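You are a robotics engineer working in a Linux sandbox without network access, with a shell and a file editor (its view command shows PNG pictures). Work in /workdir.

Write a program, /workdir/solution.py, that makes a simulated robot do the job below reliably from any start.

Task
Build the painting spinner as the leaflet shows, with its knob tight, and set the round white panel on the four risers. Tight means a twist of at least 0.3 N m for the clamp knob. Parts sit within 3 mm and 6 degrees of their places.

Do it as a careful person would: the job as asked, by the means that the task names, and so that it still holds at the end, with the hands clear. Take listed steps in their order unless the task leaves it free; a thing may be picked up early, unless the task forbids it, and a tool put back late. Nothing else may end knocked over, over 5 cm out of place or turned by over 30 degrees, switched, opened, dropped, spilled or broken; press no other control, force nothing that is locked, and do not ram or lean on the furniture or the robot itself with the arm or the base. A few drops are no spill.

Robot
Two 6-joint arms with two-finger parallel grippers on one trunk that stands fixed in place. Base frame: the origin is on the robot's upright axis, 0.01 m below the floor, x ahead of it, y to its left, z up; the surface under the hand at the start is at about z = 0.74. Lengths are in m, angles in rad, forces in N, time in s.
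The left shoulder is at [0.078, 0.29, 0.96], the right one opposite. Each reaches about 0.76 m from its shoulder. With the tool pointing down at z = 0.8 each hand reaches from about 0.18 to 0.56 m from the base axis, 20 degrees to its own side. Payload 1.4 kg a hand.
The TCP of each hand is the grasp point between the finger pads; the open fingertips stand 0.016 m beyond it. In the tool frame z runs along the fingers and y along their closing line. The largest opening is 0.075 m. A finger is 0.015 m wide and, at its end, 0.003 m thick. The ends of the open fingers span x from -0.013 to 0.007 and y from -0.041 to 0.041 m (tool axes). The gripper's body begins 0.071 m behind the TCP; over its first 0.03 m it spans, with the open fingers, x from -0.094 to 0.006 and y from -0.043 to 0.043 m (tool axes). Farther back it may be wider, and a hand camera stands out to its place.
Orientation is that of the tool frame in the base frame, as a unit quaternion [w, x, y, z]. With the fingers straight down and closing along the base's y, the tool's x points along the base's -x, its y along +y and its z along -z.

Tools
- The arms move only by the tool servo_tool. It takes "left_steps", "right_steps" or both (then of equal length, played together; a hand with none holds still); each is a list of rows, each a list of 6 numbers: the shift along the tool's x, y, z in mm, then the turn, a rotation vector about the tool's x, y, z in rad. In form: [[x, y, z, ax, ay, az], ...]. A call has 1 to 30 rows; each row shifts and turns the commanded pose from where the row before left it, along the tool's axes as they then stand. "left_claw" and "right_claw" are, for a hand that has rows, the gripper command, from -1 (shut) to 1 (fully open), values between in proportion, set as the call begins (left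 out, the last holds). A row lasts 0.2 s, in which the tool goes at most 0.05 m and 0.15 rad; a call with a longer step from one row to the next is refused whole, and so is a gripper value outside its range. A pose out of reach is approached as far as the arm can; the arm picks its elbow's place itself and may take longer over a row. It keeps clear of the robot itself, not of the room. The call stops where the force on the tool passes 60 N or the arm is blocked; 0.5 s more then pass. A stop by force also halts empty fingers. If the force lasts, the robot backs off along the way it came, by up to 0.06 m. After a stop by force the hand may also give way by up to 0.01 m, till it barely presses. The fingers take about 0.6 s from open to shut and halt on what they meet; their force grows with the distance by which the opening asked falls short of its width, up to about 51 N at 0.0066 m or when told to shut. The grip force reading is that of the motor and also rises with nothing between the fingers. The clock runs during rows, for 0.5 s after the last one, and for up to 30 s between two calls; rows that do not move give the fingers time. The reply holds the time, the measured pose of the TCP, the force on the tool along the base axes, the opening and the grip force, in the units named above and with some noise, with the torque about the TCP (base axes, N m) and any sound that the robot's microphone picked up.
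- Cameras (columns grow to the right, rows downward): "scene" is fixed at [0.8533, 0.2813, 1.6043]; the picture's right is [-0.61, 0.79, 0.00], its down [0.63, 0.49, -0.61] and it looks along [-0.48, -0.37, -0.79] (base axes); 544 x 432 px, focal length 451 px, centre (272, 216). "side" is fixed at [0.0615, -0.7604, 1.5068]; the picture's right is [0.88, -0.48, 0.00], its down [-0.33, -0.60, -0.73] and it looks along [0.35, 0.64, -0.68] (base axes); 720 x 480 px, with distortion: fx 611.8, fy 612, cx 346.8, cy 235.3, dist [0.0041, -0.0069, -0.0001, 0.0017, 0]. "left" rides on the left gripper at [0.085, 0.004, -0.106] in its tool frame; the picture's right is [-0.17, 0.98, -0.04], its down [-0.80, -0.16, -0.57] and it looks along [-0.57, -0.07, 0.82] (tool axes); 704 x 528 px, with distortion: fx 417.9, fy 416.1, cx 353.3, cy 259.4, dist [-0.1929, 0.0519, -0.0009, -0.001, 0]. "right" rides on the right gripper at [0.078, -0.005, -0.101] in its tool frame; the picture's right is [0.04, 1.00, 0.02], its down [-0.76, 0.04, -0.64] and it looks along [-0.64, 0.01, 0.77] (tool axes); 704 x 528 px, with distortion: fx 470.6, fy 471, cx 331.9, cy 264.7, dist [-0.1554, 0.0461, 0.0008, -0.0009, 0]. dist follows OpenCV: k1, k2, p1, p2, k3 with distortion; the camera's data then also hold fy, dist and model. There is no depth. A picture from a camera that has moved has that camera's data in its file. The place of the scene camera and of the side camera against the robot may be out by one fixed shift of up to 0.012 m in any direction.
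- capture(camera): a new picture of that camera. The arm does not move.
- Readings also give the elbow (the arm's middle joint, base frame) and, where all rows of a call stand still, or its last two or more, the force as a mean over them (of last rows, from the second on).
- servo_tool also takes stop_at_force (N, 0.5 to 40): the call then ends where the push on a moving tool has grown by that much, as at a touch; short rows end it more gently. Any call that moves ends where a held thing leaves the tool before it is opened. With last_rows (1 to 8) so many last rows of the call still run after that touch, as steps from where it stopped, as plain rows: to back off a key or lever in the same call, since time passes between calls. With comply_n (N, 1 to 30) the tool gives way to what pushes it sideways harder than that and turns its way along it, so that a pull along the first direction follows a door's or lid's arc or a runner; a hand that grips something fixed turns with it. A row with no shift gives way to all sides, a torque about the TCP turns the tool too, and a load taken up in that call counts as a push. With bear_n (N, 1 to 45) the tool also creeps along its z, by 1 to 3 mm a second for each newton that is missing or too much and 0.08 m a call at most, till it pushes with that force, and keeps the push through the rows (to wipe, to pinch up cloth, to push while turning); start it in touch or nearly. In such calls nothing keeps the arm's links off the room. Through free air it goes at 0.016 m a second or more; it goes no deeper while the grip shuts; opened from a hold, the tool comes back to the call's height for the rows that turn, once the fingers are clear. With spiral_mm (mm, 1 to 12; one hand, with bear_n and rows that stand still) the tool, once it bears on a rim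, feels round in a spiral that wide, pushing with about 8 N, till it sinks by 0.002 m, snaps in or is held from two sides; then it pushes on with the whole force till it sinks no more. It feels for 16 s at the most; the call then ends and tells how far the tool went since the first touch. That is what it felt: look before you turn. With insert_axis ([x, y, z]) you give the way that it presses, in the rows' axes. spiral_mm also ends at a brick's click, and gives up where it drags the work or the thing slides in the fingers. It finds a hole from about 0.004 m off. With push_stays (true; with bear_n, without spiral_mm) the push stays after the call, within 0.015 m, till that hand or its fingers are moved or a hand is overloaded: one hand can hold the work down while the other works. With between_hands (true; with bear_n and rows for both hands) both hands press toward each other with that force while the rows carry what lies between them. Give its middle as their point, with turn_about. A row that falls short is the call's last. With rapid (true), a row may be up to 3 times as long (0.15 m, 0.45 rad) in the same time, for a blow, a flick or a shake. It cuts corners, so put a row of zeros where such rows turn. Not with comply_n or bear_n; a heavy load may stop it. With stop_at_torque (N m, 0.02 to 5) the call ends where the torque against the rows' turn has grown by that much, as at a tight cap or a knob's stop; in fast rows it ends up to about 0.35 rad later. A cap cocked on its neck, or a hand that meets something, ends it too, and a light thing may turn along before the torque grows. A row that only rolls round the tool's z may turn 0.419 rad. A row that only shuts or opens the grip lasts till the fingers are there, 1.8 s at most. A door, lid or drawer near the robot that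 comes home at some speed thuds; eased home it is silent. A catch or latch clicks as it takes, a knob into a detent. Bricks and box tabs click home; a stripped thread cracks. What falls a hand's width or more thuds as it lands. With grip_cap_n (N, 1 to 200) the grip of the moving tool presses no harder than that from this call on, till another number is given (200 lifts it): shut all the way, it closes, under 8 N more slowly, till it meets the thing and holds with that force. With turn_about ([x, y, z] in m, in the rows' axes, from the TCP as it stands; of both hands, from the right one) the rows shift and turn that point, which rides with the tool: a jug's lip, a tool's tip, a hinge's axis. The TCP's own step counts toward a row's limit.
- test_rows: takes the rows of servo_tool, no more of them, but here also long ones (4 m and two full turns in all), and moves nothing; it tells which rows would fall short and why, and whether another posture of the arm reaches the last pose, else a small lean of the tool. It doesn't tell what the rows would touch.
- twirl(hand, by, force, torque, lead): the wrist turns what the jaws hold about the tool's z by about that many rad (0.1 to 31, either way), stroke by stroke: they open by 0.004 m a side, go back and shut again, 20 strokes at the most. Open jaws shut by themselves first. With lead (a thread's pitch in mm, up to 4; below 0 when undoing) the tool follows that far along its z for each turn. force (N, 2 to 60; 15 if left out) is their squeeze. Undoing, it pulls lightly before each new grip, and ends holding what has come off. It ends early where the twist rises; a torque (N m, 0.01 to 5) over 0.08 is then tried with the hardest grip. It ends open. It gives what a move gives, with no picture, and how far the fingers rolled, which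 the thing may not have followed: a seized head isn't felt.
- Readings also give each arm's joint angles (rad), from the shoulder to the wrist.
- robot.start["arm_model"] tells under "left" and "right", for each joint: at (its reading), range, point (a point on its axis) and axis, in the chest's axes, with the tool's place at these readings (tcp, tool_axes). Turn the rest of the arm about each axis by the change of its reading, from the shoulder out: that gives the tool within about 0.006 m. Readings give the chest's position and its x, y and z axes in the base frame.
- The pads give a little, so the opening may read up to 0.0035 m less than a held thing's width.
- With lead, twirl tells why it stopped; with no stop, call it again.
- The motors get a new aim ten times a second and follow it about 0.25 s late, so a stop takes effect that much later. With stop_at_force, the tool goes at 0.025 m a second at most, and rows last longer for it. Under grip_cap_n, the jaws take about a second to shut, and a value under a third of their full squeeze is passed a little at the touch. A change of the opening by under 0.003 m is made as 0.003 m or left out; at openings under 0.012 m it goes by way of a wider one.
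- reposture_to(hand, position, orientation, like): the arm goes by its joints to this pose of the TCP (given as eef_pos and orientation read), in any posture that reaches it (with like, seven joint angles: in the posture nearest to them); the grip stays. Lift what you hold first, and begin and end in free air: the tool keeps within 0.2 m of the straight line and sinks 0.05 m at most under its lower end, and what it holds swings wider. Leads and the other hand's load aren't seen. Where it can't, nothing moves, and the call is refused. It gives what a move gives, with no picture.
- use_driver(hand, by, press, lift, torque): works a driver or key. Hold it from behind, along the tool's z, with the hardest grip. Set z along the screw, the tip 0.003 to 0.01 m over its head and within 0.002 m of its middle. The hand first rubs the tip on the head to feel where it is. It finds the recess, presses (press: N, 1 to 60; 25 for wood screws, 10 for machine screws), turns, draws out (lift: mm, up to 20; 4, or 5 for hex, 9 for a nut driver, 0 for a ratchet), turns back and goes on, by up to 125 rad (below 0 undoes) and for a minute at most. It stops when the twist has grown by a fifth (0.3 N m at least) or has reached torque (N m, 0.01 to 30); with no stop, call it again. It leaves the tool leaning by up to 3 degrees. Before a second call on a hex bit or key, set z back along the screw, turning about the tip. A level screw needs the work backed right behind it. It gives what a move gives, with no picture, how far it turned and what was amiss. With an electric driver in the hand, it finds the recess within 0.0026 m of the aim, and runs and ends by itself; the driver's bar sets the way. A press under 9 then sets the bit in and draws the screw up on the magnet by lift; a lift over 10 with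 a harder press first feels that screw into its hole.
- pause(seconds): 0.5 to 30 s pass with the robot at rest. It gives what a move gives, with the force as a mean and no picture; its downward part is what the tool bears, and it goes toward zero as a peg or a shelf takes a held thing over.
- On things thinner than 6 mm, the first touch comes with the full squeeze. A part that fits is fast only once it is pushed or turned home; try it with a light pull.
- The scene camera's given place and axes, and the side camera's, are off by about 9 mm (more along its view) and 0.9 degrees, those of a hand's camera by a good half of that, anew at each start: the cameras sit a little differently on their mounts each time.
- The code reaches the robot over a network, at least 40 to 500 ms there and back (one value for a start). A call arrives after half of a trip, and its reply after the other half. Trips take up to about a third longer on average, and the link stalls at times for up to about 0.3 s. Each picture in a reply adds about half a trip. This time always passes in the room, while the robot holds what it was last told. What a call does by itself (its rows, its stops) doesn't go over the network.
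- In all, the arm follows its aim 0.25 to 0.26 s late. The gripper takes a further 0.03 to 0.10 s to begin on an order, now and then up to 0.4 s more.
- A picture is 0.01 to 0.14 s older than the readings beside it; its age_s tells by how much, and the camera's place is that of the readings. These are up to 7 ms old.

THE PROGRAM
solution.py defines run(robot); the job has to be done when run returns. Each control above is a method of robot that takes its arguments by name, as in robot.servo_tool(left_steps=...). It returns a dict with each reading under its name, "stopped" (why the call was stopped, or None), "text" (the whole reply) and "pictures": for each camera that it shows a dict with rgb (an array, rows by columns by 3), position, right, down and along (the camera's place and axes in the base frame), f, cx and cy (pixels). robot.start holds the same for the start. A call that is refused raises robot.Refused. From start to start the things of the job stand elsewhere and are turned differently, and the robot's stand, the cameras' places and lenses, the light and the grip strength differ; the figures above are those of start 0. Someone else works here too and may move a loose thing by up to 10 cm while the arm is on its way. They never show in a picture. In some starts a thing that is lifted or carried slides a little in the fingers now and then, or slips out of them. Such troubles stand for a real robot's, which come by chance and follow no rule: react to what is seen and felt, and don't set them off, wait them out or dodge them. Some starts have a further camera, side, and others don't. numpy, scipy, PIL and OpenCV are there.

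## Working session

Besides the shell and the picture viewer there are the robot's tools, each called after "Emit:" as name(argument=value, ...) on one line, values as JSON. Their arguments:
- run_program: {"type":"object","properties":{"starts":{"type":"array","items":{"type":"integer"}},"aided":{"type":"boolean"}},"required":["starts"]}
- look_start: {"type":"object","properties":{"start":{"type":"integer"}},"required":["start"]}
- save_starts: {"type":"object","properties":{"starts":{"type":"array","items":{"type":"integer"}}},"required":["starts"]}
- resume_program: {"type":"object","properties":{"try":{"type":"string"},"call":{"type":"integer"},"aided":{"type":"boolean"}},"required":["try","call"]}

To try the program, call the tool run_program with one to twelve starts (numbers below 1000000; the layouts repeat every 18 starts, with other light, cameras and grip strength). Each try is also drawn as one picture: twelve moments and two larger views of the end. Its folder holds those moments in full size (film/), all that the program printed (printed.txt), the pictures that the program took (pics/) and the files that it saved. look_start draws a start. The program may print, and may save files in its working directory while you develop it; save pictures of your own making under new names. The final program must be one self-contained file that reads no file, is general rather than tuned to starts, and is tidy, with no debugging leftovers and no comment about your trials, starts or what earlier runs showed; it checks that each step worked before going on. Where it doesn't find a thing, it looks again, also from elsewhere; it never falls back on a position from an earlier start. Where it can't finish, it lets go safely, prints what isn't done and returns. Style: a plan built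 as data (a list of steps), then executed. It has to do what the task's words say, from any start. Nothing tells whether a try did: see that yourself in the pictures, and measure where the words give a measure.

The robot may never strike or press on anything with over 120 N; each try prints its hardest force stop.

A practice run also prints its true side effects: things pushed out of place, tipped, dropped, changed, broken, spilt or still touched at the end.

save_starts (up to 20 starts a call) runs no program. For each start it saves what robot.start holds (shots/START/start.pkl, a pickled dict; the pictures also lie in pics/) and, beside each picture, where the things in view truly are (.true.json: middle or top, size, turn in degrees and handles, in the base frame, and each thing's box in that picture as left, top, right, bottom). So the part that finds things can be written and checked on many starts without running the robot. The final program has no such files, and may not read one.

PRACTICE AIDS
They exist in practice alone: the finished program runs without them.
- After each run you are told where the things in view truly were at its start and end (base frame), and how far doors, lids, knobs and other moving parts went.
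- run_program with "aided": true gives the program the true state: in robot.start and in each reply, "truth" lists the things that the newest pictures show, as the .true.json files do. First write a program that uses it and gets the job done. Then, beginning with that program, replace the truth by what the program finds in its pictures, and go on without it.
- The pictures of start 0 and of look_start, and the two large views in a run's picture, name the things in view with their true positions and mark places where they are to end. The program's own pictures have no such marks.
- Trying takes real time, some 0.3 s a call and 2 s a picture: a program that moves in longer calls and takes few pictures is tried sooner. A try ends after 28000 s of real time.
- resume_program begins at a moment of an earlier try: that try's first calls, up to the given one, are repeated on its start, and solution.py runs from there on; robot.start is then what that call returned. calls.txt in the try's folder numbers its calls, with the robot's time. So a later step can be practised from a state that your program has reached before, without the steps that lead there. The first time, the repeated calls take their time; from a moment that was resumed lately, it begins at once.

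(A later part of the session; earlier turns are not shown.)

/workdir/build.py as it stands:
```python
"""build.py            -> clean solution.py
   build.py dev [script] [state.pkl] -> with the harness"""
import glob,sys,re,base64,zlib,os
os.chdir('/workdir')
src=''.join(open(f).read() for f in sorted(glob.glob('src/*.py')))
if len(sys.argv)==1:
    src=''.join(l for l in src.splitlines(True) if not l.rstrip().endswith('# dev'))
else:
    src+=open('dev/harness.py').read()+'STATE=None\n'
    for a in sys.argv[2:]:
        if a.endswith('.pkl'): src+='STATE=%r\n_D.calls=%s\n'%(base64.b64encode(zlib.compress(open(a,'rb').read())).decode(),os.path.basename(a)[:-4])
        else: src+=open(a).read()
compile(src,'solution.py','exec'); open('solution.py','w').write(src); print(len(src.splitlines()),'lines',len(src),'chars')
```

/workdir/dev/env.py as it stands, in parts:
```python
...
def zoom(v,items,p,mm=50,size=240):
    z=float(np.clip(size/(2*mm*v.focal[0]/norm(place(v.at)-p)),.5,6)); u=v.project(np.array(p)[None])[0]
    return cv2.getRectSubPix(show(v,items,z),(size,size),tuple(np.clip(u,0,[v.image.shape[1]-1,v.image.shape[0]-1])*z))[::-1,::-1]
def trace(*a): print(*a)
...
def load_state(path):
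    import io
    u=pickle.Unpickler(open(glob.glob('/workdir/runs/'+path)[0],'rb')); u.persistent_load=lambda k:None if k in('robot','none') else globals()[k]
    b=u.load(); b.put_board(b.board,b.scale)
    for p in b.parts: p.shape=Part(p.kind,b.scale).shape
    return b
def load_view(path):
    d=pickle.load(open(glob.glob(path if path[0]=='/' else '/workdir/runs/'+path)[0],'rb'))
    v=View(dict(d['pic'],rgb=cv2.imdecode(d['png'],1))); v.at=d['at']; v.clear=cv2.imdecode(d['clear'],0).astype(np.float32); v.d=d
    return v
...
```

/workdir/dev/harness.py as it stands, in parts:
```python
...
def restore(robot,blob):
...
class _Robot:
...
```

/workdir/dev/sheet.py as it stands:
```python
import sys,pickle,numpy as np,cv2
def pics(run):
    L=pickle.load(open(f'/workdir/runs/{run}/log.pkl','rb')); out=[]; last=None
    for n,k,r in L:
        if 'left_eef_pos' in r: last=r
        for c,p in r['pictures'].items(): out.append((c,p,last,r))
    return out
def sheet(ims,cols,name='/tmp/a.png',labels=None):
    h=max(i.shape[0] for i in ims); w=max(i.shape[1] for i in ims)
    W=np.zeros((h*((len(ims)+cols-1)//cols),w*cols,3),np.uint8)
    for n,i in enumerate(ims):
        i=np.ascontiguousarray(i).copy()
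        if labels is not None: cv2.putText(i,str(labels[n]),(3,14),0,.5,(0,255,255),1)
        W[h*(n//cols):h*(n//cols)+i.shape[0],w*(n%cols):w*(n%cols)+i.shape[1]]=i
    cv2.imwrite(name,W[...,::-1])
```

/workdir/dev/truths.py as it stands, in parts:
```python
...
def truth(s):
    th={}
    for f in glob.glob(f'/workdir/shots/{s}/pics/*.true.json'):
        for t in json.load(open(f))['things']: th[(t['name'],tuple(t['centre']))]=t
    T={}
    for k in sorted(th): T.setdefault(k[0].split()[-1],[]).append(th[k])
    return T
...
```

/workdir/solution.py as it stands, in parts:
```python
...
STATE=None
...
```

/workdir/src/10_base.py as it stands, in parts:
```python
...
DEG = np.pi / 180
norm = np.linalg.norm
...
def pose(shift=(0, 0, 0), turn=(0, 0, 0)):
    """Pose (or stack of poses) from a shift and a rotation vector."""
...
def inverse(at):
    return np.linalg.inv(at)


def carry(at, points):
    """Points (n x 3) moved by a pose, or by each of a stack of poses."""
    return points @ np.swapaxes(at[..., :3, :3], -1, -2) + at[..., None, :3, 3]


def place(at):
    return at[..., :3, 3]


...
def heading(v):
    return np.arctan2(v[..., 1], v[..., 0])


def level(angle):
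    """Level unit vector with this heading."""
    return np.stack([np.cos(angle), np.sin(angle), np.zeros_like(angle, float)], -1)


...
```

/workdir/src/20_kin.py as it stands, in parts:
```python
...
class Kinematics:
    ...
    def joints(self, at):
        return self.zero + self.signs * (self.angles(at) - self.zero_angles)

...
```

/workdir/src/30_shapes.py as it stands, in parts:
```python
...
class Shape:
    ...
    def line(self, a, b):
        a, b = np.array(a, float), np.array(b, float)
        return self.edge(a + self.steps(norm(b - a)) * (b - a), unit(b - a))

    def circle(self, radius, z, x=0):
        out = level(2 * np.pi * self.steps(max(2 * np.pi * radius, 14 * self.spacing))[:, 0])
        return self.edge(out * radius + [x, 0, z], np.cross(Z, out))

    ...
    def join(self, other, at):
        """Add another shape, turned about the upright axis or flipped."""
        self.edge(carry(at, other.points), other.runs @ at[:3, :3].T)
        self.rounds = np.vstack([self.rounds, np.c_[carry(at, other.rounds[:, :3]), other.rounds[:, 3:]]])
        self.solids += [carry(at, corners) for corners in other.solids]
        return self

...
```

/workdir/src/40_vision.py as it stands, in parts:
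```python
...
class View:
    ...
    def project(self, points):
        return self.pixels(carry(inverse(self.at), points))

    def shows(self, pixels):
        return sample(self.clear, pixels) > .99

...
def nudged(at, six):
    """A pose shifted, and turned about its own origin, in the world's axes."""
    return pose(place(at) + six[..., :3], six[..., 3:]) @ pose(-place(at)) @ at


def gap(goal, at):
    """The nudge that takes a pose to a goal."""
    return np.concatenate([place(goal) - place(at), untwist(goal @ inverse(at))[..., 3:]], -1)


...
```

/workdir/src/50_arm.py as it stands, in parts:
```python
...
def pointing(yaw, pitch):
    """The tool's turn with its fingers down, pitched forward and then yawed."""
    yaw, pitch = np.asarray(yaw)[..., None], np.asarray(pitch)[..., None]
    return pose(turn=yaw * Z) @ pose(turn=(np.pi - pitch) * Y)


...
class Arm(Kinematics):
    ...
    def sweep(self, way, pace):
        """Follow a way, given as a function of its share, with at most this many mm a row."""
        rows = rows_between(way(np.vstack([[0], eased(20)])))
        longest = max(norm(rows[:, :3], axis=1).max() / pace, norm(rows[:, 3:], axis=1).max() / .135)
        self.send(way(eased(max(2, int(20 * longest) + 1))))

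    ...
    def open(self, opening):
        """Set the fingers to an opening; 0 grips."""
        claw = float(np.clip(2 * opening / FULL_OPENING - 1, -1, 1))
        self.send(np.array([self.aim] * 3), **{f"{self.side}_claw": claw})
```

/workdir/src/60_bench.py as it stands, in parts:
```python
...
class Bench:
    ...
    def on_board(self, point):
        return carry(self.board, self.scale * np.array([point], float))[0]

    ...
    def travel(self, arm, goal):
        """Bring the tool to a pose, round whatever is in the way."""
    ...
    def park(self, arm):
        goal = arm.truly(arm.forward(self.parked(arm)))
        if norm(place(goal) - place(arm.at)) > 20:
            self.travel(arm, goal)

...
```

Emit:
run_program(starts=[1,3,6,8,9,12,13,14,16,25], aided=true)

```text
start 1: the program ran to its end; ended at 76 s after 42 calls; force stops 0; side effects: none; picture: runs/013_start1/film.png
truly, at the start (base frame, m): spacer collar middle [0.539, 0.316, 0.746], turned 87.0 degrees; ball bearing middle [0.317, 0.153, 0.744], turned 172.0 degrees; drip shield middle [0.559, 0.177, 0.74], turned 90.0 degrees; spinner hub middle [0.436, 0.311, 0.767], turned 13.0 degrees; wide washer middle [0.365, 0.175, 0.753], turned 89.0 degrees; spinner arm middle [0.404, 0.044, 0.745], turned 174.0 degrees; spinner arm middle [0.407, 0.094, 0.745], turned 180.0 degrees; panel riser middle [0.294, -0.223, 0.766], turned 52.0 degrees; panel riser middle [0.345, -0.222, 0.766], turned 19.0 degrees; panel riser middle [0.397, -0.222, 0.766], turned -8.0 degrees; panel riser middle [0.448, -0.221, 0.766], turned -28.0 degrees; round painting panel middle [0.405, -0.394, 0.795], turned -130.0 degrees; clamp knob middle [0.531, -0.016, 0.746], turned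 -22.0 degrees; spinner foot middle [0.405, -0.086, 0.779], turned -89.0 degrees; spinner work board middle [0.395, -0.086, 0.756], turned -89.0 degrees; spinner leaflet middle [0.688, -0.107, 0.857], turned -90.0 degrees
truly, at the end (base frame, m): spacer collar middle [0.539, 0.316, 0.746], turned 87.0 degrees; ball bearing middle [0.317, 0.153, 0.744], turned 172.0 degrees; drip shield middle [0.559, 0.177, 0.74], turned 90.0 degrees; spinner hub middle [0.436, 0.311, 0.767], turned 13.0 degrees; wide washer middle [0.365, 0.175, 0.753], turned 89.0 degrees; spinner arm middle [0.404, 0.044, 0.745], turned 174.0 degrees; spinner arm middle [0.407, 0.094, 0.745], turned 180.0 degrees; panel riser middle [0.294, -0.223, 0.766], turned 52.0 degrees; panel riser middle [0.345, -0.222, 0.766], turned 19.0 degrees; panel riser middle [0.397, -0.222, 0.766], turned -8.0 degrees; panel riser middle [0.448, -0.221, 0.766], turned -28.0 degrees; round painting panel middle [0.405, -0.394, 0.795], turned -130.0 degrees; clamp knob middle [0.531, -0.016, 0.746], turned -22.0 degrees; spinner work board middle [0.395, -0.086, 0.756], turned -89.0 degrees; spinner foot middle [0.405, -0.086, 0.779], turned -89.0 degrees

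start 3: the program ran to its end; ended at 83 s after 42 calls; force stops 0; side effects: none; picture: runs/013_start3/film.png
truly, at the start (base frame, m): spacer collar middle [0.203, 0.268, 0.739], turned -157.0 degrees; ball bearing middle [0.232, 0.018, 0.752], turned -166.0 degrees; drip shield middle [0.557, 0.297, 0.746], turned 142.0 degrees; spinner hub middle [0.501, 0.225, 0.776], turned -131.0 degrees; wide washer middle [0.352, 0.23, 0.761], turned -89.0 degrees; spinner arm middle [0.382, 0.117, 0.753], turned -178.0 degrees; spinner arm middle [0.381, 0.158, 0.753], turned -180.0 degrees; panel riser middle [0.278, -0.177, 0.775], turned -54.0 degrees; panel riser middle [0.331, -0.177, 0.775], turned -81.0 degrees; panel riser middle [0.383, -0.176, 0.775], turned -95.0 degrees; panel riser middle [0.436, -0.176, 0.775], turned 41.0 degrees; round painting panel middle [0.402, -0.345, 0.805], turned 72.0 degrees; clamp knob middle [0.411, 0.232, 0.755], turned 47.0 degrees; spinner foot middle [0.392, -0.038, 0.789], turned -90.0 degrees; spinner work board middle [0.382, -0.038, 0.765], turned -90.0 degrees; spinner leaflet middle [0.683, -0.027, 0.869], turned -86.0 degrees
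truly, at the end (base frame, m): spacer collar middle [0.203, 0.268, 0.739], turned -157.0 degrees; ball bearing middle [0.232, 0.018, 0.752], turned -166.0 degrees; drip shield middle [0.557, 0.297, 0.746], turned 142.0 degrees; spinner hub middle [0.501, 0.225, 0.776], turned -131.0 degrees; wide washer middle [0.352, 0.23, 0.761], turned -89.0 degrees; spinner arm middle [0.382, 0.117, 0.753], turned -178.0 degrees; spinner arm middle [0.381, 0.158, 0.753], turned -180.0 degrees; panel riser middle [0.278, -0.177, 0.775], turned -54.0 degrees; panel riser middle [0.331, -0.177, 0.775], turned -81.0 degrees; panel riser middle [0.383, -0.176, 0.775], turned -95.0 degrees; panel riser middle [0.436, -0.176, 0.775], turned 41.0 degrees; round painting panel middle [0.402, -0.345, 0.805], turned 72.0 degrees; clamp knob middle [0.411, 0.232, 0.755], turned 47.0 degrees; spinner work board middle [0.382, -0.038, 0.765], turned -90.0 degrees; spinner foot middle [0.392, -0.038, 0.789], turned -90.0 degrees

start 6: the program ran to its end; ended at 69 s after 42 calls; force stops 0; side effects: none; picture: runs/013_start6/film.png
truly, at the start (base frame, m): spacer collar middle [0.569, 0.182, 0.749], turned 20.0 degrees; ball bearing middle [0.635, 0.103, 0.743], turned -57.0 degrees; drip shield middle [0.436, 0.243, 0.746], turned -17.0 degrees; spinner hub middle [0.577, 0.236, 0.77], turned 156.0 degrees; wide washer middle [0.443, 0.109, 0.756], turned -116.0 degrees; spinner arm middle [0.45, -0.04, 0.748], turned -179.0 degrees; spinner arm middle [0.479, 0.026, 0.748], turned -7.0 degrees; panel riser middle [0.335, -0.277, 0.769], turned 143.0 degrees; panel riser middle [0.386, -0.282, 0.769], turned -147.0 degrees; panel riser middle [0.437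, -0.286, 0.769], turned -39.0 degrees; panel riser middle [0.488, -0.29, 0.769], turned -157.0 degrees; round painting panel middle [0.417, -0.446, 0.798], turned -71.0 degrees; clamp knob middle [0.305, -0.157, 0.749], turned -161.0 degrees; spinner foot middle [0.457, -0.152, 0.782], turned -95.0 degrees; spinner work board middle [0.448, -0.152, 0.76], turned -95.0 degrees
truly, at the end (base frame, m): spacer collar middle [0.569, 0.182, 0.749], turned 20.0 degrees; ball bearing middle [0.635, 0.103, 0.743], turned -57.0 degrees; drip shield middle [0.436, 0.243, 0.746], turned -17.0 degrees; spinner hub middle [0.577, 0.236, 0.77], turned 156.0 degrees; wide washer middle [0.443, 0.109, 0.756], turned -116.0 degrees; spinner arm middle [0.45, -0.04, 0.748], turned -179.0 degrees; spinner arm middle [0.479, 0.026, 0.748], turned -7.0 degrees; panel riser middle [0.335, -0.277, 0.769], turned 143.0 degrees; panel riser middle [0.386, -0.282, 0.769], turned -147.0 degrees; panel riser middle [0.437, -0.286, 0.769], turned -39.0 degrees; panel riser middle [0.488, -0.29, 0.769], turned -157.0 degrees; round painting panel middle [0.417, -0.446, 0.798], turned -71.0 degrees; clamp knob middle [0.305, -0.157, 0.749], turned -161.0 degrees; spinner work board middle [0.448, -0.152, 0.76], turned -95.0 degrees; spinner foot middle [0.457, -0.152, 0.782], turned -95.0 degrees

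start 8: the program ran to its end; ended at 68 s after 42 calls; force stops 0; side effects: none; picture: runs/013_start8/film.png
truly, at the start (base frame, m): spacer collar middle [0.328, -0.051, 0.748], turned 131.0 degrees; ball bearing middle [0.641, 0.129, 0.754], turned 103.0 degrees; drip shield middle [0.484, 0.183, 0.753], turned -170.0 degrees; spinner hub middle [0.562, 0.378, 0.757], turned -13.0 degrees; wide washer middle [0.465, 0.133, 0.763], turned 95.0 degrees; spinner arm middle [0.502, -0.021, 0.755], turned -171.0 degrees; spinner arm middle [0.485, 0.07, 0.755], turned 169.0 degrees; panel riser middle [0.401, -0.262, 0.775], turned 142.0 degrees; panel riser middle [0.451, -0.26, 0.775], turned -20.0 degrees; panel riser middle [0.502, -0.259, 0.775], turned 89.0 degrees; panel riser middle [0.553, -0.258, 0.775], turned 26.0 degrees; round painting panel middle [0.514, -0.423, 0.805], turned -100.0 degrees; clamp knob middle [0.476, 0.293, 0.741], turned -155.0 degrees; spinner foot middle [0.508, -0.125, 0.789], turned -89.0 degrees; spinner work board middle [0.499, -0.125, 0.766], turned -89.0 degrees
truly, at the end (base frame, m): spacer collar middle [0.328, -0.051, 0.748], turned 131.0 degrees; ball bearing middle [0.641, 0.129, 0.754], turned 103.0 degrees; drip shield middle [0.484, 0.183, 0.753], turned -170.0 degrees; spinner hub middle [0.562, 0.378, 0.757], turned -13.0 degrees; wide washer middle [0.465, 0.133, 0.763], turned 95.0 degrees; spinner arm middle [0.502, -0.021, 0.755], turned -171.0 degrees; spinner arm middle [0.485, 0.07, 0.755], turned 169.0 degrees; panel riser middle [0.401, -0.262, 0.775], turned 142.0 degrees; panel riser middle [0.451, -0.26, 0.775], turned -20.0 degrees; panel riser middle [0.502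, -0.259, 0.775], turned 89.0 degrees; panel riser middle [0.553, -0.258, 0.775], turned 26.0 degrees; round painting panel middle [0.514, -0.423, 0.805], turned -100.0 degrees; clamp knob middle [0.476, 0.293, 0.741], turned -155.0 degrees; spinner work board middle [0.499, -0.125, 0.766], turned -89.0 degrees; spinner foot middle [0.508, -0.125, 0.789], turned -89.0 degrees

start 9: the program ran to its end; ended at 62 s after 42 calls; force stops 0; side effects: none; picture: runs/013_start9/film.png
truly, at the start (base frame, m): spacer collar middle [0.654, 0.186, 0.749], turned -92.0 degrees; ball bearing middle [0.39, 0.114, 0.755], turned -4.0 degrees; drip shield middle [0.408, 0.252, 0.754], turned -153.0 degrees; spinner hub middle [0.593, 0.164, 0.78], turned -24.0 degrees; wide washer middle [0.448, 0.111, 0.765], turned 83.0 degrees; spinner arm middle [0.439, -0.067, 0.756], turned -154.0 degrees; spinner arm middle [0.496, 0.047, 0.756], turned -163.0 degrees; panel riser middle [0.394, -0.315, 0.778], turned -94.0 degrees; panel riser middle [0.449, -0.312, 0.778], turned -121.0 degrees; panel riser middle [0.503, -0.308, 0.778], turned -73.0 degrees; panel riser middle [0.558, -0.305, 0.778], turned -133.0 degrees; round painting panel middle [0.536, -0.454, 0.81], turned -43.0 degrees; clamp knob middle [0.331, 0.082, 0.758], turned -149.0 degrees
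truly, at the end (base frame, m): spacer collar middle [0.654, 0.186, 0.749], turned -92.0 degrees; ball bearing middle [0.39, 0.114, 0.755], turned -4.0 degrees; drip shield middle [0.408, 0.252, 0.754], turned -153.0 degrees; spinner hub middle [0.593, 0.164, 0.78], turned -24.0 degrees; wide washer middle [0.448, 0.111, 0.765], turned 83.0 degrees; spinner arm middle [0.439, -0.067, 0.756], turned -154.0 degrees; spinner arm middle [0.496, 0.047, 0.756], turned -163.0 degrees; panel riser middle [0.394, -0.315, 0.778], turned -94.0 degrees; panel riser middle [0.449, -0.312, 0.778], turned -121.0 degrees; panel riser middle [0.503, -0.308, 0.778], turned -73.0 degrees; panel riser middle [0.558, -0.305, 0.778], turned -133.0 degrees; round painting panel middle [0.536, -0.454, 0.81], turned -43.0 degrees; clamp knob middle [0.331, 0.082, 0.758], turned -149.0 degrees; spinner work board middle [0.495, -0.165, 0.769], turned -87.0 degrees; spinner foot middle [0.505, -0.165, 0.793], turned -87.0 degrees

start 12: the program ran to its end; ended at 60 s after 42 calls; force stops 0; side effects: none; picture: runs/013_start12/film.png
truly, at the start (base frame, m): spacer collar middle [0.717, 0.229, 0.763], turned -59.0 degrees; ball bearing middle [0.638, 0.329, 0.746], turned -24.0 degrees; drip shield middle [0.414, 0.188, 0.755], turned 143.0 degrees; spinner hub middle [0.47, 0.259, 0.784], turned 178.0 degrees; wide washer middle [0.557, 0.176, 0.77], turned -98.0 degrees; spinner arm middle [0.586, 0.024, 0.762], turned -14.0 degrees; spinner arm middle [0.561, 0.116, 0.762], turned 174.0 degrees; panel riser middle [0.446, -0.215, 0.783], turned -33.0 degrees; panel riser middle [0.498, -0.219, 0.783], turned 110.0 degrees; panel riser middle [0.549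, -0.224, 0.783], turned 168.0 degrees; panel riser middle [0.601, -0.228, 0.783], turned 67.0 degrees; round painting panel middle [0.555, -0.345, 0.812], turned -82.0 degrees; clamp knob middle [0.502, 0.199, 0.763], turned -45.0 degrees
truly, at the end (base frame, m): spacer collar middle [0.717, 0.229, 0.763], turned -59.0 degrees; ball bearing middle [0.638, 0.329, 0.746], turned -24.0 degrees; drip shield middle [0.414, 0.188, 0.755], turned 143.0 degrees; spinner hub middle [0.47, 0.259, 0.784], turned 178.0 degrees; wide washer middle [0.557, 0.176, 0.77], turned -98.0 degrees; spinner arm middle [0.586, 0.024, 0.762], turned -14.0 degrees; spinner arm middle [0.561, 0.116, 0.762], turned 174.0 degrees; panel riser middle [0.446, -0.215, 0.783], turned -33.0 degrees; panel riser middle [0.498, -0.219, 0.783], turned 110.0 degrees; panel riser middle [0.549, -0.224, 0.783], turned 168.0 degrees; panel riser middle [0.601, -0.228, 0.783], turned 67.0 degrees; round painting panel middle [0.555, -0.345, 0.812], turned -82.0 degrees; clamp knob middle [0.502, 0.199, 0.763], turned -45.0 degrees; spinner work board middle [0.561, -0.088, 0.773], turned -95.0 degrees; spinner foot middle [0.57, -0.089, 0.796], turned -95.0 degrees

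start 13: the program ran to its end; ended at 72 s after 42 calls; force stops 0; side effects: none; picture: runs/013_start13/film.png
truly, at the start (base frame, m): spacer collar middle [0.428, 0.268, 0.753], turned -120.0 degrees; ball bearing middle [0.364, 0.192, 0.752], turned -24.0 degrees; drip shield middle [0.524, 0.241, 0.751], turned -128.0 degrees; spinner hub middle [0.483, 0.322, 0.775], turned 159.0 degrees; wide washer middle [0.477, 0.198, 0.761], turned -99.0 degrees; spinner arm middle [0.465, 0.082, 0.752], turned 174.0 degrees; spinner arm middle [0.505, 0.125, 0.752], turned 178.0 degrees; panel riser middle [0.389, -0.206, 0.774], turned -18.0 degrees; panel riser middle [0.442, -0.207, 0.774], turned 148.0 degrees; panel riser middle [0.494, -0.209, 0.774], turned -177.0 degrees; panel riser middle [0.547, -0.211, 0.774], turned -64.0 degrees; round painting panel middle [0.517, -0.347, 0.804], turned -6.0 degrees; clamp knob middle [0.332, 0.162, 0.747], turned -140.0 degrees; spinner foot middle [0.508, -0.071, 0.788], turned -92.0 degrees; spinner work board middle [0.499, -0.07, 0.764], turned -92.0 degrees
truly, at the end (base frame, m): spacer collar middle [0.428, 0.268, 0.753], turned -120.0 degrees; ball bearing middle [0.364, 0.192, 0.752], turned -24.0 degrees; drip shield middle [0.524, 0.241, 0.751], turned -128.0 degrees; spinner hub middle [0.483, 0.322, 0.775], turned 159.0 degrees; wide washer middle [0.477, 0.198, 0.761], turned -99.0 degrees; spinner arm middle [0.465, 0.082, 0.752], turned 174.0 degrees; spinner arm middle [0.505, 0.125, 0.752], turned 178.0 degrees; panel riser middle [0.389, -0.206, 0.774], turned -18.0 degrees; panel riser middle [0.442, -0.207, 0.774], turned 148.0 degrees; panel riser middle [0.494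, -0.209, 0.774], turned -177.0 degrees; panel riser middle [0.547, -0.211, 0.774], turned -64.0 degrees; round painting panel middle [0.517, -0.347, 0.804], turned -6.0 degrees; clamp knob middle [0.332, 0.162, 0.747], turned -140.0 degrees; spinner work board middle [0.499, -0.07, 0.764], turned -92.0 degrees; spinner foot middle [0.508, -0.071, 0.788], turned -92.0 degrees

start 14: the program ran to its end; ended at 65 s after 42 calls; force stops 0; side effects: none; picture: runs/013_start14/film.png
truly, at the start (base frame, m): spacer collar middle [0.269, 0.346, 0.747], turned -156.0 degrees; ball bearing middle [0.365, 0.231, 0.755], turned 94.0 degrees; drip shield middle [0.405, 0.308, 0.754], turned -123.0 degrees; spinner hub middle [0.547, 0.216, 0.779], turned 21.0 degrees; wide washer middle [0.42, 0.199, 0.764], turned 91.0 degrees; spinner arm middle [0.455, 0.057, 0.756], turned -174.0 degrees; spinner arm middle [0.436, 0.143, 0.756], turned -178.0 degrees; panel riser middle [0.382, -0.207, 0.777], turned 61.0 degrees; panel riser middle [0.434, -0.202, 0.777], turned 36.0 degrees; panel riser middle [0.486, -0.197, 0.777], turned 106.0 degrees; panel riser middle [0.537, -0.193, 0.777], turned -37.0 degrees; round painting panel middle [0.533, -0.346, 0.807], turned 66.0 degrees; clamp knob middle [0.518, 0.37, 0.749], turned -175.0 degrees; spinner foot middle [0.482, -0.06, 0.791], turned -85.0 degrees; spinner work board middle [0.473, -0.061, 0.768], turned -85.0 degrees
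truly, at the end (base frame, m): spacer collar middle [0.269, 0.346, 0.747], turned -156.0 degrees; ball bearing middle [0.365, 0.231, 0.755], turned 94.0 degrees; drip shield middle [0.405, 0.308, 0.754], turned -123.0 degrees; spinner hub middle [0.547, 0.216, 0.779], turned 21.0 degrees; wide washer middle [0.42, 0.199, 0.764], turned 91.0 degrees; spinner arm middle [0.455, 0.057, 0.756], turned -174.0 degrees; spinner arm middle [0.436, 0.143, 0.756], turned -178.0 degrees; panel riser middle [0.382, -0.207, 0.777], turned 61.0 degrees; panel riser middle [0.434, -0.202, 0.777], turned 36.0 degrees; panel riser middle [0.486, -0.197, 0.777], turned 106.0 degrees; panel riser middle [0.537, -0.193, 0.777], turned -37.0 degrees; round painting panel middle [0.533, -0.346, 0.807], turned 66.0 degrees; clamp knob middle [0.518, 0.37, 0.749], turned -175.0 degrees; spinner work board middle [0.473, -0.061, 0.768], turned -85.0 degrees; spinner foot middle [0.482, -0.06, 0.791], turned -85.0 degrees

start 16: the program ran to its end; ended at 62 s after 42 calls; force stops 0; side effects: none; picture: runs/013_start16/film.png
truly, at the start (base frame, m): spacer collar middle [0.566, 0.07, 0.744], turned -163.0 degrees; ball bearing middle [0.389, 0.068, 0.742], turned 109.0 degrees; drip shield middle [0.357, -0.106, 0.741], turned -93.0 degrees; spinner hub middle [0.552, -0.095, 0.765], turned 15.0 degrees; wide washer middle [0.49, 0.037, 0.751], turned 101.0 degrees; spinner arm middle [0.608, 0.186, 0.732], turned -5.0 degrees; spinner arm middle [0.5, -0.038, 0.743], turned -180.0 degrees; panel riser middle [0.385, -0.358, 0.764], turned 45.0 degrees; panel riser middle [0.437, -0.361, 0.764], turned 104.0 degrees; panel riser middle [0.488, -0.365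, 0.764], turned -166.0 degrees; panel riser middle [0.54, -0.369, 0.764], turned -154.0 degrees; round painting panel middle [0.488, -0.538, 0.794], turned -92.0 degrees; clamp knob middle [0.431, -0.1, 0.744], turned 67.0 degrees; spinner foot middle [0.508, -0.229, 0.778], turned -94.0 degrees; spinner work board middle [0.498, -0.229, 0.755], turned -94.0 degrees
truly, at the end (base frame, m): spacer collar middle [0.566, 0.07, 0.744], turned -163.0 degrees; ball bearing middle [0.389, 0.068, 0.742], turned 109.0 degrees; drip shield middle [0.357, -0.106, 0.741], turned -93.0 degrees; spinner hub middle [0.552, -0.095, 0.765], turned 15.0 degrees; wide washer middle [0.49, 0.037, 0.751], turned 101.0 degrees; spinner arm middle [0.608, 0.186, 0.732], turned -5.0 degrees; spinner arm middle [0.5, -0.038, 0.743], turned -180.0 degrees; panel riser middle [0.385, -0.358, 0.764], turned 45.0 degrees; panel riser middle [0.437, -0.361, 0.764], turned 104.0 degrees; panel riser middle [0.488, -0.365, 0.764], turned -166.0 degrees; panel riser middle [0.54, -0.369, 0.764], turned -154.0 degrees; round painting panel middle [0.488, -0.538, 0.794], turned -92.0 degrees; clamp knob middle [0.431, -0.1, 0.744], turned 67.0 degrees; spinner work board middle [0.498, -0.229, 0.755], turned -94.0 degrees; spinner foot middle [0.508, -0.229, 0.778], turned -94.0 degrees

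start 25: the program ran to its end; ended at 67 s after 42 calls; force stops 0; side effects: none; picture: runs/013_start25/film.png
truly, at the start (base frame, m): spacer collar middle [0.24, 0.131, 0.745], turned 162.0 degrees; ball bearing middle [0.447, 0.112, 0.759], turned -98.0 degrees; drip shield middle [0.284, 0.242, 0.758], turned -5.0 degrees; spinner hub middle [0.567, 0.138, 0.783], turned -11.0 degrees; wide washer middle [0.395, 0.13, 0.768], turned -79.0 degrees; spinner arm middle [0.272, -0.103, 0.76], turned 95.0 degrees; spinner arm middle [0.423, 0.049, 0.76], turned 0.0 degrees; panel riser middle [0.322, -0.284, 0.782], turned 35.0 degrees; panel riser middle [0.375, -0.283, 0.782], turned 14.0 degrees; panel riser middle [0.429, -0.283, 0.782], turned -93.0 degrees; panel riser middle [0.482, -0.282, 0.782], turned -23.0 degrees; round painting panel middle [0.451, -0.453, 0.812], turned -137.0 degrees; clamp knob middle [0.516, 0.228, 0.761], turned 35.0 degrees; spinner foot middle [0.437, -0.142, 0.796], turned -89.0 degrees; spinner work board middle [0.427, -0.142, 0.772], turned -89.0 degrees; spinner leaflet middle [0.711, -0.151, 0.875], turned -89.0 degrees
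truly, at the end (base frame, m): spacer collar middle [0.24, 0.131, 0.745], turned 162.0 degrees; ball bearing middle [0.447, 0.112, 0.759], turned -98.0 degrees; drip shield middle [0.284, 0.242, 0.758], turned -5.0 degrees; spinner hub middle [0.567, 0.138, 0.783], turned -11.0 degrees; wide washer middle [0.395, 0.13, 0.768], turned -79.0 degrees; spinner arm middle [0.272, -0.103, 0.76], turned 95.0 degrees; spinner arm middle [0.423, 0.049, 0.76], turned 0.0 degrees; panel riser middle [0.322, -0.284, 0.782], turned 35.0 degrees; panel riser middle [0.375, -0.283, 0.782], turned 14.0 degrees; panel riser middle [0.429, -0.283, 0.782], turned -93.0 degrees; panel riser middle [0.482, -0.282, 0.782], turned -23.0 degrees; round painting panel middle [0.451, -0.453, 0.812], turned -137.0 degrees; clamp knob middle [0.516, 0.228, 0.761], turned 35.0 degrees; spinner work board middle [0.427, -0.142, 0.772], turned -89.0 degrees; spinner foot middle [0.437, -0.142, 0.796], turned -89.0 degrees
```

```bash
cd /workdir && cat >> dev/env.py <<'E'
SURVEYS=[1,3,6,8,9,12,13,14,16,25]
def survey_of(s,run='013'):
    d=f'/workdir/runs/{run}_start{s}'; b=load_state(f'{run}_start{s}/states/42.pkl'); vs=[load_view(f) for f in sorted(glob.glob(d+'/views/*.pkl'))]
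    T=pickle.load(open(d+'/truth.pkl','rb'))
    r=np.array(sorted(t['centre'] for t in T if 'riser' in t['name']))*1e3; f=[t for t in T if 'foot' in t['name']][0]
    W=b.board@inverse(pose([f['centre'][0]*1e3,f['centre'][1]*1e3,f['foot_top_z'][0]*1e3],Z*heading(r[-1]-r[0])))
    for t in T: t['p']=carry(W,np.array([t['centre']])*1e3)[0]
    return b,vs,T,norm(r[-1]-r[0])/165
E
python - <<'E'
exec(open('dev/env.py').read())
ims=[];lab=[]
for s in SURVEYS:
    b,vs,T,sc=survey_of(s)
    tr=open(f'runs/013_start{s}/trace.txt').read().splitlines()
    print(s,'%.4f %.4f'%(b.scale,sc),' '.join(l.split()[5][1:]+'/'+l.split()[11] for l in tr if ' view ' in l).split(' ',18)[-1],[(t['name'][-4:],t['tilt']) for t in T if 3<t['tilt']<177 and 'leaf' not in t['name']])
    for k in('collar','bearing','shield','hub','knob','washer'):
        t=[t for t in T if t['name'].endswith(k)][0]; p=t['p']
        c=sorted([v for v in vs if v.shows(v.project(p+20*level(np.arange(6.)))).all()],key=lambda v:norm(place(v.at)-p))
        ims.append(zoom(c[0],[],p,50,120) if c else np.zeros((120,120,3),np.uint8)); lab.append(f'{s} n{len(c)}')
o=np.arange(60).reshape(10,6).T.ravel()
sheet([ims[i] for i in o],10,labels=[lab[i] for i in o])
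E
```

```text
1 0.9345 0.9334 .65/0.1 .60/0.7 .53/0.3 .61/0.2 .62/0.4 .59/0.4 .68/0.4 .53/0.7 .63/0.4 .63/0.5 .65/0.5 .63/0.4 .78/0.4 .66/0.4 .58/0.1 .54/0.2 .68/0.3 .59/0.1 [('ield', 28)]
3 0.9582 0.9576 .71/0.6 .61/0.4 .61/0.3 .68/0.4 .68/0.4 .66/0.4 .73/0.7 .60/0.5 .66/0.2 .66/0.2 .68/0.1 .67/0.3 .72/0.2 .39/0.0 .23/0.0 .52/0.1 .31/0.0 .17/0.0 [('ield', 23)]
6 0.9307 0.9306 .66/0.3 .62/0.6 .58/0.2 .68/0.2 .64/0.2 .66/0.5 .68/0.3 .62/0.4 .68/0.3 .67/0.6 .69/0.5 .67/0.5 .74/0.2 .70/0.3 .59/0.2 .47/0.1 .61/0.3 .59/0.3 [('ring', 45)]
8 0.9279 0.9215 .66/0.2 .60/0.4 .61/0.2 .67/0.2 .62/0.6 .67/0.4 .71/0.1 .62/0.4 .66/0.4 .63/0.7 .67/0.2 .66/0.9 .76/0.3 .66/0.4 .63/0.5 .77/0.0 .76/0.3 .79/0.2 [('llar', 46), (' hub', 76)]
9 0.9907 0.9958 .65/0.3 .63/0.5 .61/0.4 .70/0.2 .62/0.2 .71/0.6 .74/0.5 .64/0.4 .64/0.2 .62/0.7 .64/0.5 .64/0.5 .65/0.3 .64/0.3 .57/0.3 .69/0.3 .60/0.2 .77/0.4 [('llar', 46)]
12 0.9392 0.9427 .65/0.5 .58/0.3 .62/0.2 .64/0.5 .65/0.4 .68/0.4 .69/0.2 .63/0.3 .63/0.5 .64/0.3 .69/0.3 .66/0.8 .70/0.3 .73/0.5 .73/0.5 .74/0.0 .67/0.4 .76/0.1 [('ield', 25)]
13 0.9573 0.9581 .64/0.3 .59/0.6 .63/0.3 .66/0.6 .65/0.4 .68/0.5 .68/0.2 .63/0.4 .67/0.3 .63/0.4 .70/0.2 .66/0.7 .66/0.1 .79/0.3 .80/0.3 .68/0.0 .65/0.3 .73/0.1 [('knob', 43)]
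14 0.9433 0.9432 .72/0.4 .62/0.7 .59/0.2 .69/0.3 .70/0.6 .46/0.3 .47/1.2 .64/0.6 .66/0.3 .66/0.4 .65/0.4 .67/0.5 .75/0.1 .66/0.5 .61/0.4 .76/0.3 .80/0.4 .81/0.2 [('llar', 90), ('knob', 90)]
16 0.9453 0.9418 .65/0.4 .58/0.3 .56/0.3 .67/0.3 .64/0.5 .66/0.3 .71/0.1 .61/0.5 .67/0.7 .66/0.6 .71/0.2 .69/0.7 .73/0.2 .63/0.5 .69/0.2 .81/0.3 .63/0.1 .82/0.3 [(' arm', 90)]
25 0.9696 0.9698 .61/0.3 .55/0.6 .57/0.3 .67/0.1 .59/0.4 .62/0.5 .67/0.3 .59/0.5 .64/0.5 .62/0.4 .72/0.6 .67/0.7 .69/0.3 .69/0.2 .72/0.2 .73/0.2 .73/0.3 .78/0.2 []
```

View /tmp/a.png

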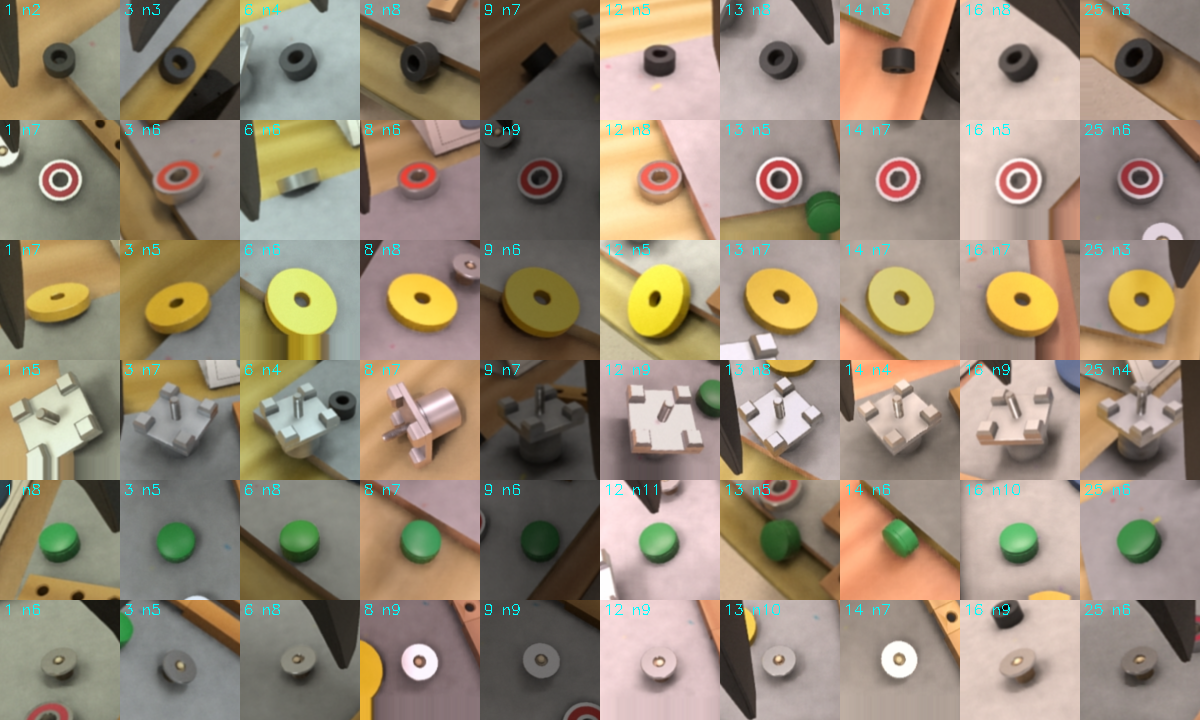

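```bash
cd /workdir && cat > dev/x6.py <<'E'
def run(robot):
    robot=_Robot(robot); b=restore(robot,STATE); rnd=np.random.default_rng(0); L=[]
    for a,p,pitch in((b.arms[0],(0,0,170),0),(b.arms[0],(70,70,150),25),(b.arms[1],(-100,150,120),10)):
        if a is b.arms[1]: b.park(b.arms[0])
        p=b.on_board(p); T=pose(p)@pointing(heading(p-a.root),pitch*DEG); b.travel(a,T); A=a.aim
        for i in range(40):
            q0=a.joints(a.read); g=nudged(A,rnd.normal(size=6)*np.r_[4,4,6,.01,.01,.01]*(1 if i%4 else 3)) if i%2==0 else nudged(a.aim,rnd.normal(size=6)*np.r_[1.5,1.5,1.5,.003,.003,.003])
            s,st=a.aim,gap(g,a.aim); a.sweep(lambda h:nudged(s,h*st),8); L.append((q0,a.joints(a.aim),a.joints(a.read),a.joints(s)))
    _pk.dump(L,open('lag.pkl','wb'))
E
python build.py dev dev/x6.py runs/013_start13/states/42.pkl
```

```text
1207 lines 98748 chars
```

Emit:
resume_program(try="013_start13", call=42)

```text
start 13: the program crashed; ended at 74 s after 1 calls; force stops 0; side effects: none; picture: runs/014_start13/film.png
truly, at the start (base frame, m): spacer collar middle [0.428, 0.268, 0.753], turned -120.0 degrees; ball bearing middle [0.364, 0.192, 0.752], turned -24.0 degrees; drip shield middle [0.524, 0.241, 0.751], turned -128.0 degrees; spinner hub middle [0.483, 0.322, 0.775], turned 159.0 degrees; wide washer middle [0.477, 0.198, 0.761], turned -99.0 degrees; spinner arm middle [0.465, 0.082, 0.752], turned 174.0 degrees; spinner arm middle [0.505, 0.125, 0.752], turned 178.0 degrees; panel riser middle [0.389, -0.206, 0.774], turned -18.0 degrees; panel riser middle [0.442, -0.207, 0.774], turned 148.0 degrees; panel riser middle [0.494, -0.209, 0.774], turned -177.0 degrees; panel riser middle [0.547, -0.211, 0.774], turned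 -64.0 degrees; round painting panel middle [0.517, -0.347, 0.804], turned -6.0 degrees; clamp knob middle [0.332, 0.162, 0.747], turned -140.0 degrees; spinner foot middle [0.508, -0.071, 0.788], turned -92.0 degrees; spinner work board middle [0.499, -0.07, 0.764], turned -92.0 degrees
truly, at the end (base frame, m): spacer collar middle [0.428, 0.268, 0.753], turned -120.0 degrees; ball bearing middle [0.364, 0.192, 0.752], turned -24.0 degrees; drip shield middle [0.524, 0.241, 0.751], turned -128.0 degrees; spinner hub middle [0.483, 0.322, 0.775], turned 159.0 degrees; wide washer middle [0.477, 0.198, 0.761], turned -99.0 degrees; spinner arm middle [0.465, 0.082, 0.752], turned 174.0 degrees; spinner arm middle [0.505, 0.125, 0.752], turned 178.0 degrees; panel riser middle [0.389, -0.206, 0.774], turned -18.0 degrees; panel riser middle [0.442, -0.207, 0.774], turned 148.0 degrees; panel riser middle [0.494, -0.209, 0.774], turned -177.0 degrees; panel riser middle [0.547, -0.211, 0.774], turned -64.0 degrees; round painting panel middle [0.517, -0.347, 0.804], turned -6.0 degrees; clamp knob middle [0.332, 0.162, 0.747], turned -140.0 degrees; spinner foot middle [0.508, -0.071, 0.788], turned -92.0 degrees; spinner work board middle [0.499, -0.07, 0.764], turned -92.0 degrees; spinner leaflet middle [0.8, -0.095, 0.853], turned -91.0 degrees
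Traceback (most recent call last):
  File "solution.py", line 1201, in run
    p=b.on_board(p); T=pose(p)@pointing(heading(p-a.root),pitch*DEG); b.travel(a,T); A=a.aim
                                                                      ~~~~~~~~^^^^^
  File "solution.py", line 907, in travel
    arm.swing(q)
    ~~~~~~~~~^^^
  File "solution.py", line 760, in swing
    self.sweep(lambda share: self.forward(start + share * (goal - start)), 42)
    ~~~~~~~~~~^^^^^^^^^^^^^^^^^^^^^^^^^^^^^^^^^^^^^^^^^^^^^^^^^^^^^^^^^^^^^^^^
  File "solution.py", line 751, in sweep
    self.send(way(eased(max(2, int(20 * longest) + 1))))
    ~~~~~~~~~^^^^^^^^^^^^^^^^^^^^^^^^^^^^^^^^^^^^^^^^^^^
  File "solution.py", line 744, in send
    raise Trouble(f"the {self.side} arm stopped short: {reply['stopped'] or 'out of reach'}")
<run_path>.Trouble: the right arm stopped short: out of reach
```

```bash
cd /workdir && python - <<'E'
exec(open('dev/env.py').read())
L=np.array(pickle.load(open(glob.glob('runs/014*/lag.pkl')[0],'rb')))/DEG
ims=[]
for k in range(3):
    for j in range(6):
        im=np.full((220,220,3),255,np.uint8); cv2.line(im,(110,0),(110,220),(200,200,200)); cv2.line(im,(0,110),(220,110),(200,200,200))
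        for q0,qa,q1,qs in L[k*40:k*40+40]:
            cv2.circle(im,(int(110+np.clip((q1-q0)[j]*60,-107,107)),int(110-(qa-q1)[j]*100)),2,(255,0,0),-1)
        ims.append(im)
sheet(ims,6)
E
```

```text
Traceback (most recent call last):
  File "<stdin>", line 2, in <module>
IndexError: list index out of range
```

View /tmp/a.png

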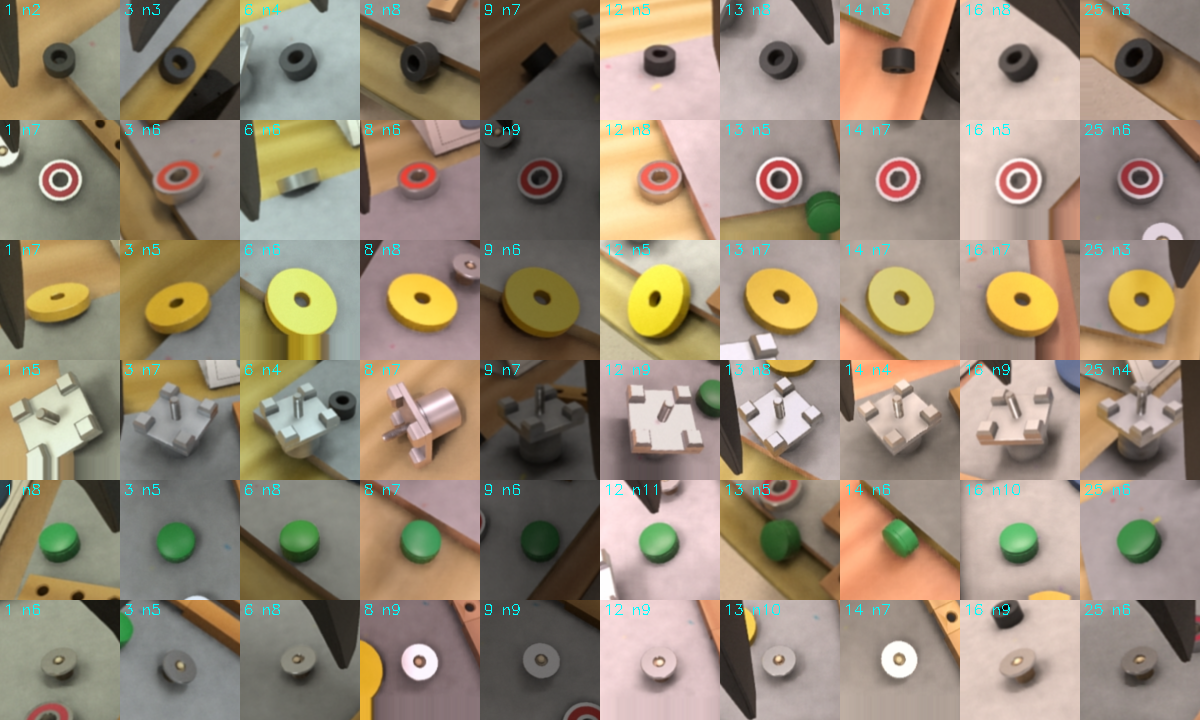

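```bash
cd /workdir && sed -i 's/(0,0,170),0)/(-70,-70,150),0)/; s/(70,70,150),25)/(70,70,150),45)/' dev/x6.py && python build.py dev dev/x6.py runs/013_start13/states/42.pkl
```

```text
1207 lines 98752 chars
```

Emit:
resume_program(try="013_start13", call=42)

```text
start 13: the program ran to its end; ended at 254 s after 124 calls; force stops 0; side effects: none; picture: runs/015_start13/film.png
truly, at the start (base frame, m): spacer collar middle [0.428, 0.268, 0.753], turned -120.0 degrees; ball bearing middle [0.364, 0.192, 0.752], turned -24.0 degrees; drip shield middle [0.524, 0.241, 0.751], turned -128.0 degrees; spinner hub middle [0.483, 0.322, 0.775], turned 159.0 degrees; wide washer middle [0.477, 0.198, 0.761], turned -99.0 degrees; spinner arm middle [0.465, 0.082, 0.752], turned 174.0 degrees; spinner arm middle [0.505, 0.125, 0.752], turned 178.0 degrees; panel riser middle [0.389, -0.206, 0.774], turned -18.0 degrees; panel riser middle [0.442, -0.207, 0.774], turned 148.0 degrees; panel riser middle [0.494, -0.209, 0.774], turned -177.0 degrees; panel riser middle [0.547, -0.211, 0.774], turned -64.0 degrees; round painting panel middle [0.517, -0.347, 0.804], turned -6.0 degrees; clamp knob middle [0.332, 0.162, 0.747], turned -140.0 degrees; spinner foot middle [0.508, -0.071, 0.788], turned -92.0 degrees; spinner work board middle [0.499, -0.07, 0.764], turned -92.0 degrees
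truly, at the end (base frame, m): spacer collar middle [0.428, 0.268, 0.753], turned -120.0 degrees; ball bearing middle [0.364, 0.192, 0.752], turned -24.0 degrees; drip shield middle [0.524, 0.241, 0.751], turned -128.0 degrees; spinner hub middle [0.483, 0.322, 0.775], turned 159.0 degrees; wide washer middle [0.477, 0.198, 0.761], turned -99.0 degrees; spinner arm middle [0.465, 0.082, 0.752], turned 174.0 degrees; spinner arm middle [0.505, 0.125, 0.752], turned 178.0 degrees; panel riser middle [0.389, -0.206, 0.774], turned -18.0 degrees; panel riser middle [0.442, -0.207, 0.774], turned 148.0 degrees; panel riser middle [0.494, -0.209, 0.774], turned -177.0 degrees; panel riser middle [0.547, -0.211, 0.774], turned -64.0 degrees; round painting panel middle [0.517, -0.347, 0.804], turned -6.0 degrees; clamp knob middle [0.332, 0.162, 0.747], turned -140.0 degrees; spinner foot middle [0.508, -0.071, 0.788], turned -92.0 degrees; spinner work board middle [0.499, -0.07, 0.764], turned -92.0 degrees; spinner leaflet middle [0.8, -0.095, 0.853], turned -91.0 degrees
```

```bash
cd /workdir && python - <<'E'
exec(open('dev/env.py').read())
L=np.array(pickle.load(open(glob.glob('runs/015*/lag.pkl')[0],'rb')))/DEG
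ims=[]
for k in range(3):
    for j in range(6):
        im=np.full((200,200,3),255,np.uint8); cv2.line(im,(100,0),(100,220),(200,200,200)); cv2.line(im,(0,100),(220,100),(200,200,200)); im[0]=im[:,0]=0
        for q0,qa,q1,qs in L[k*40:k*40+40]:
            cv2.circle(im,(int(100+np.clip((q1-q0)[j]*60,-97,97)),int(100-(qa-q1)[j]*100)),2,(255,0,0),-1)
        ims.append(im)
sheet(ims,6)
E
```

```text
(no output)
```

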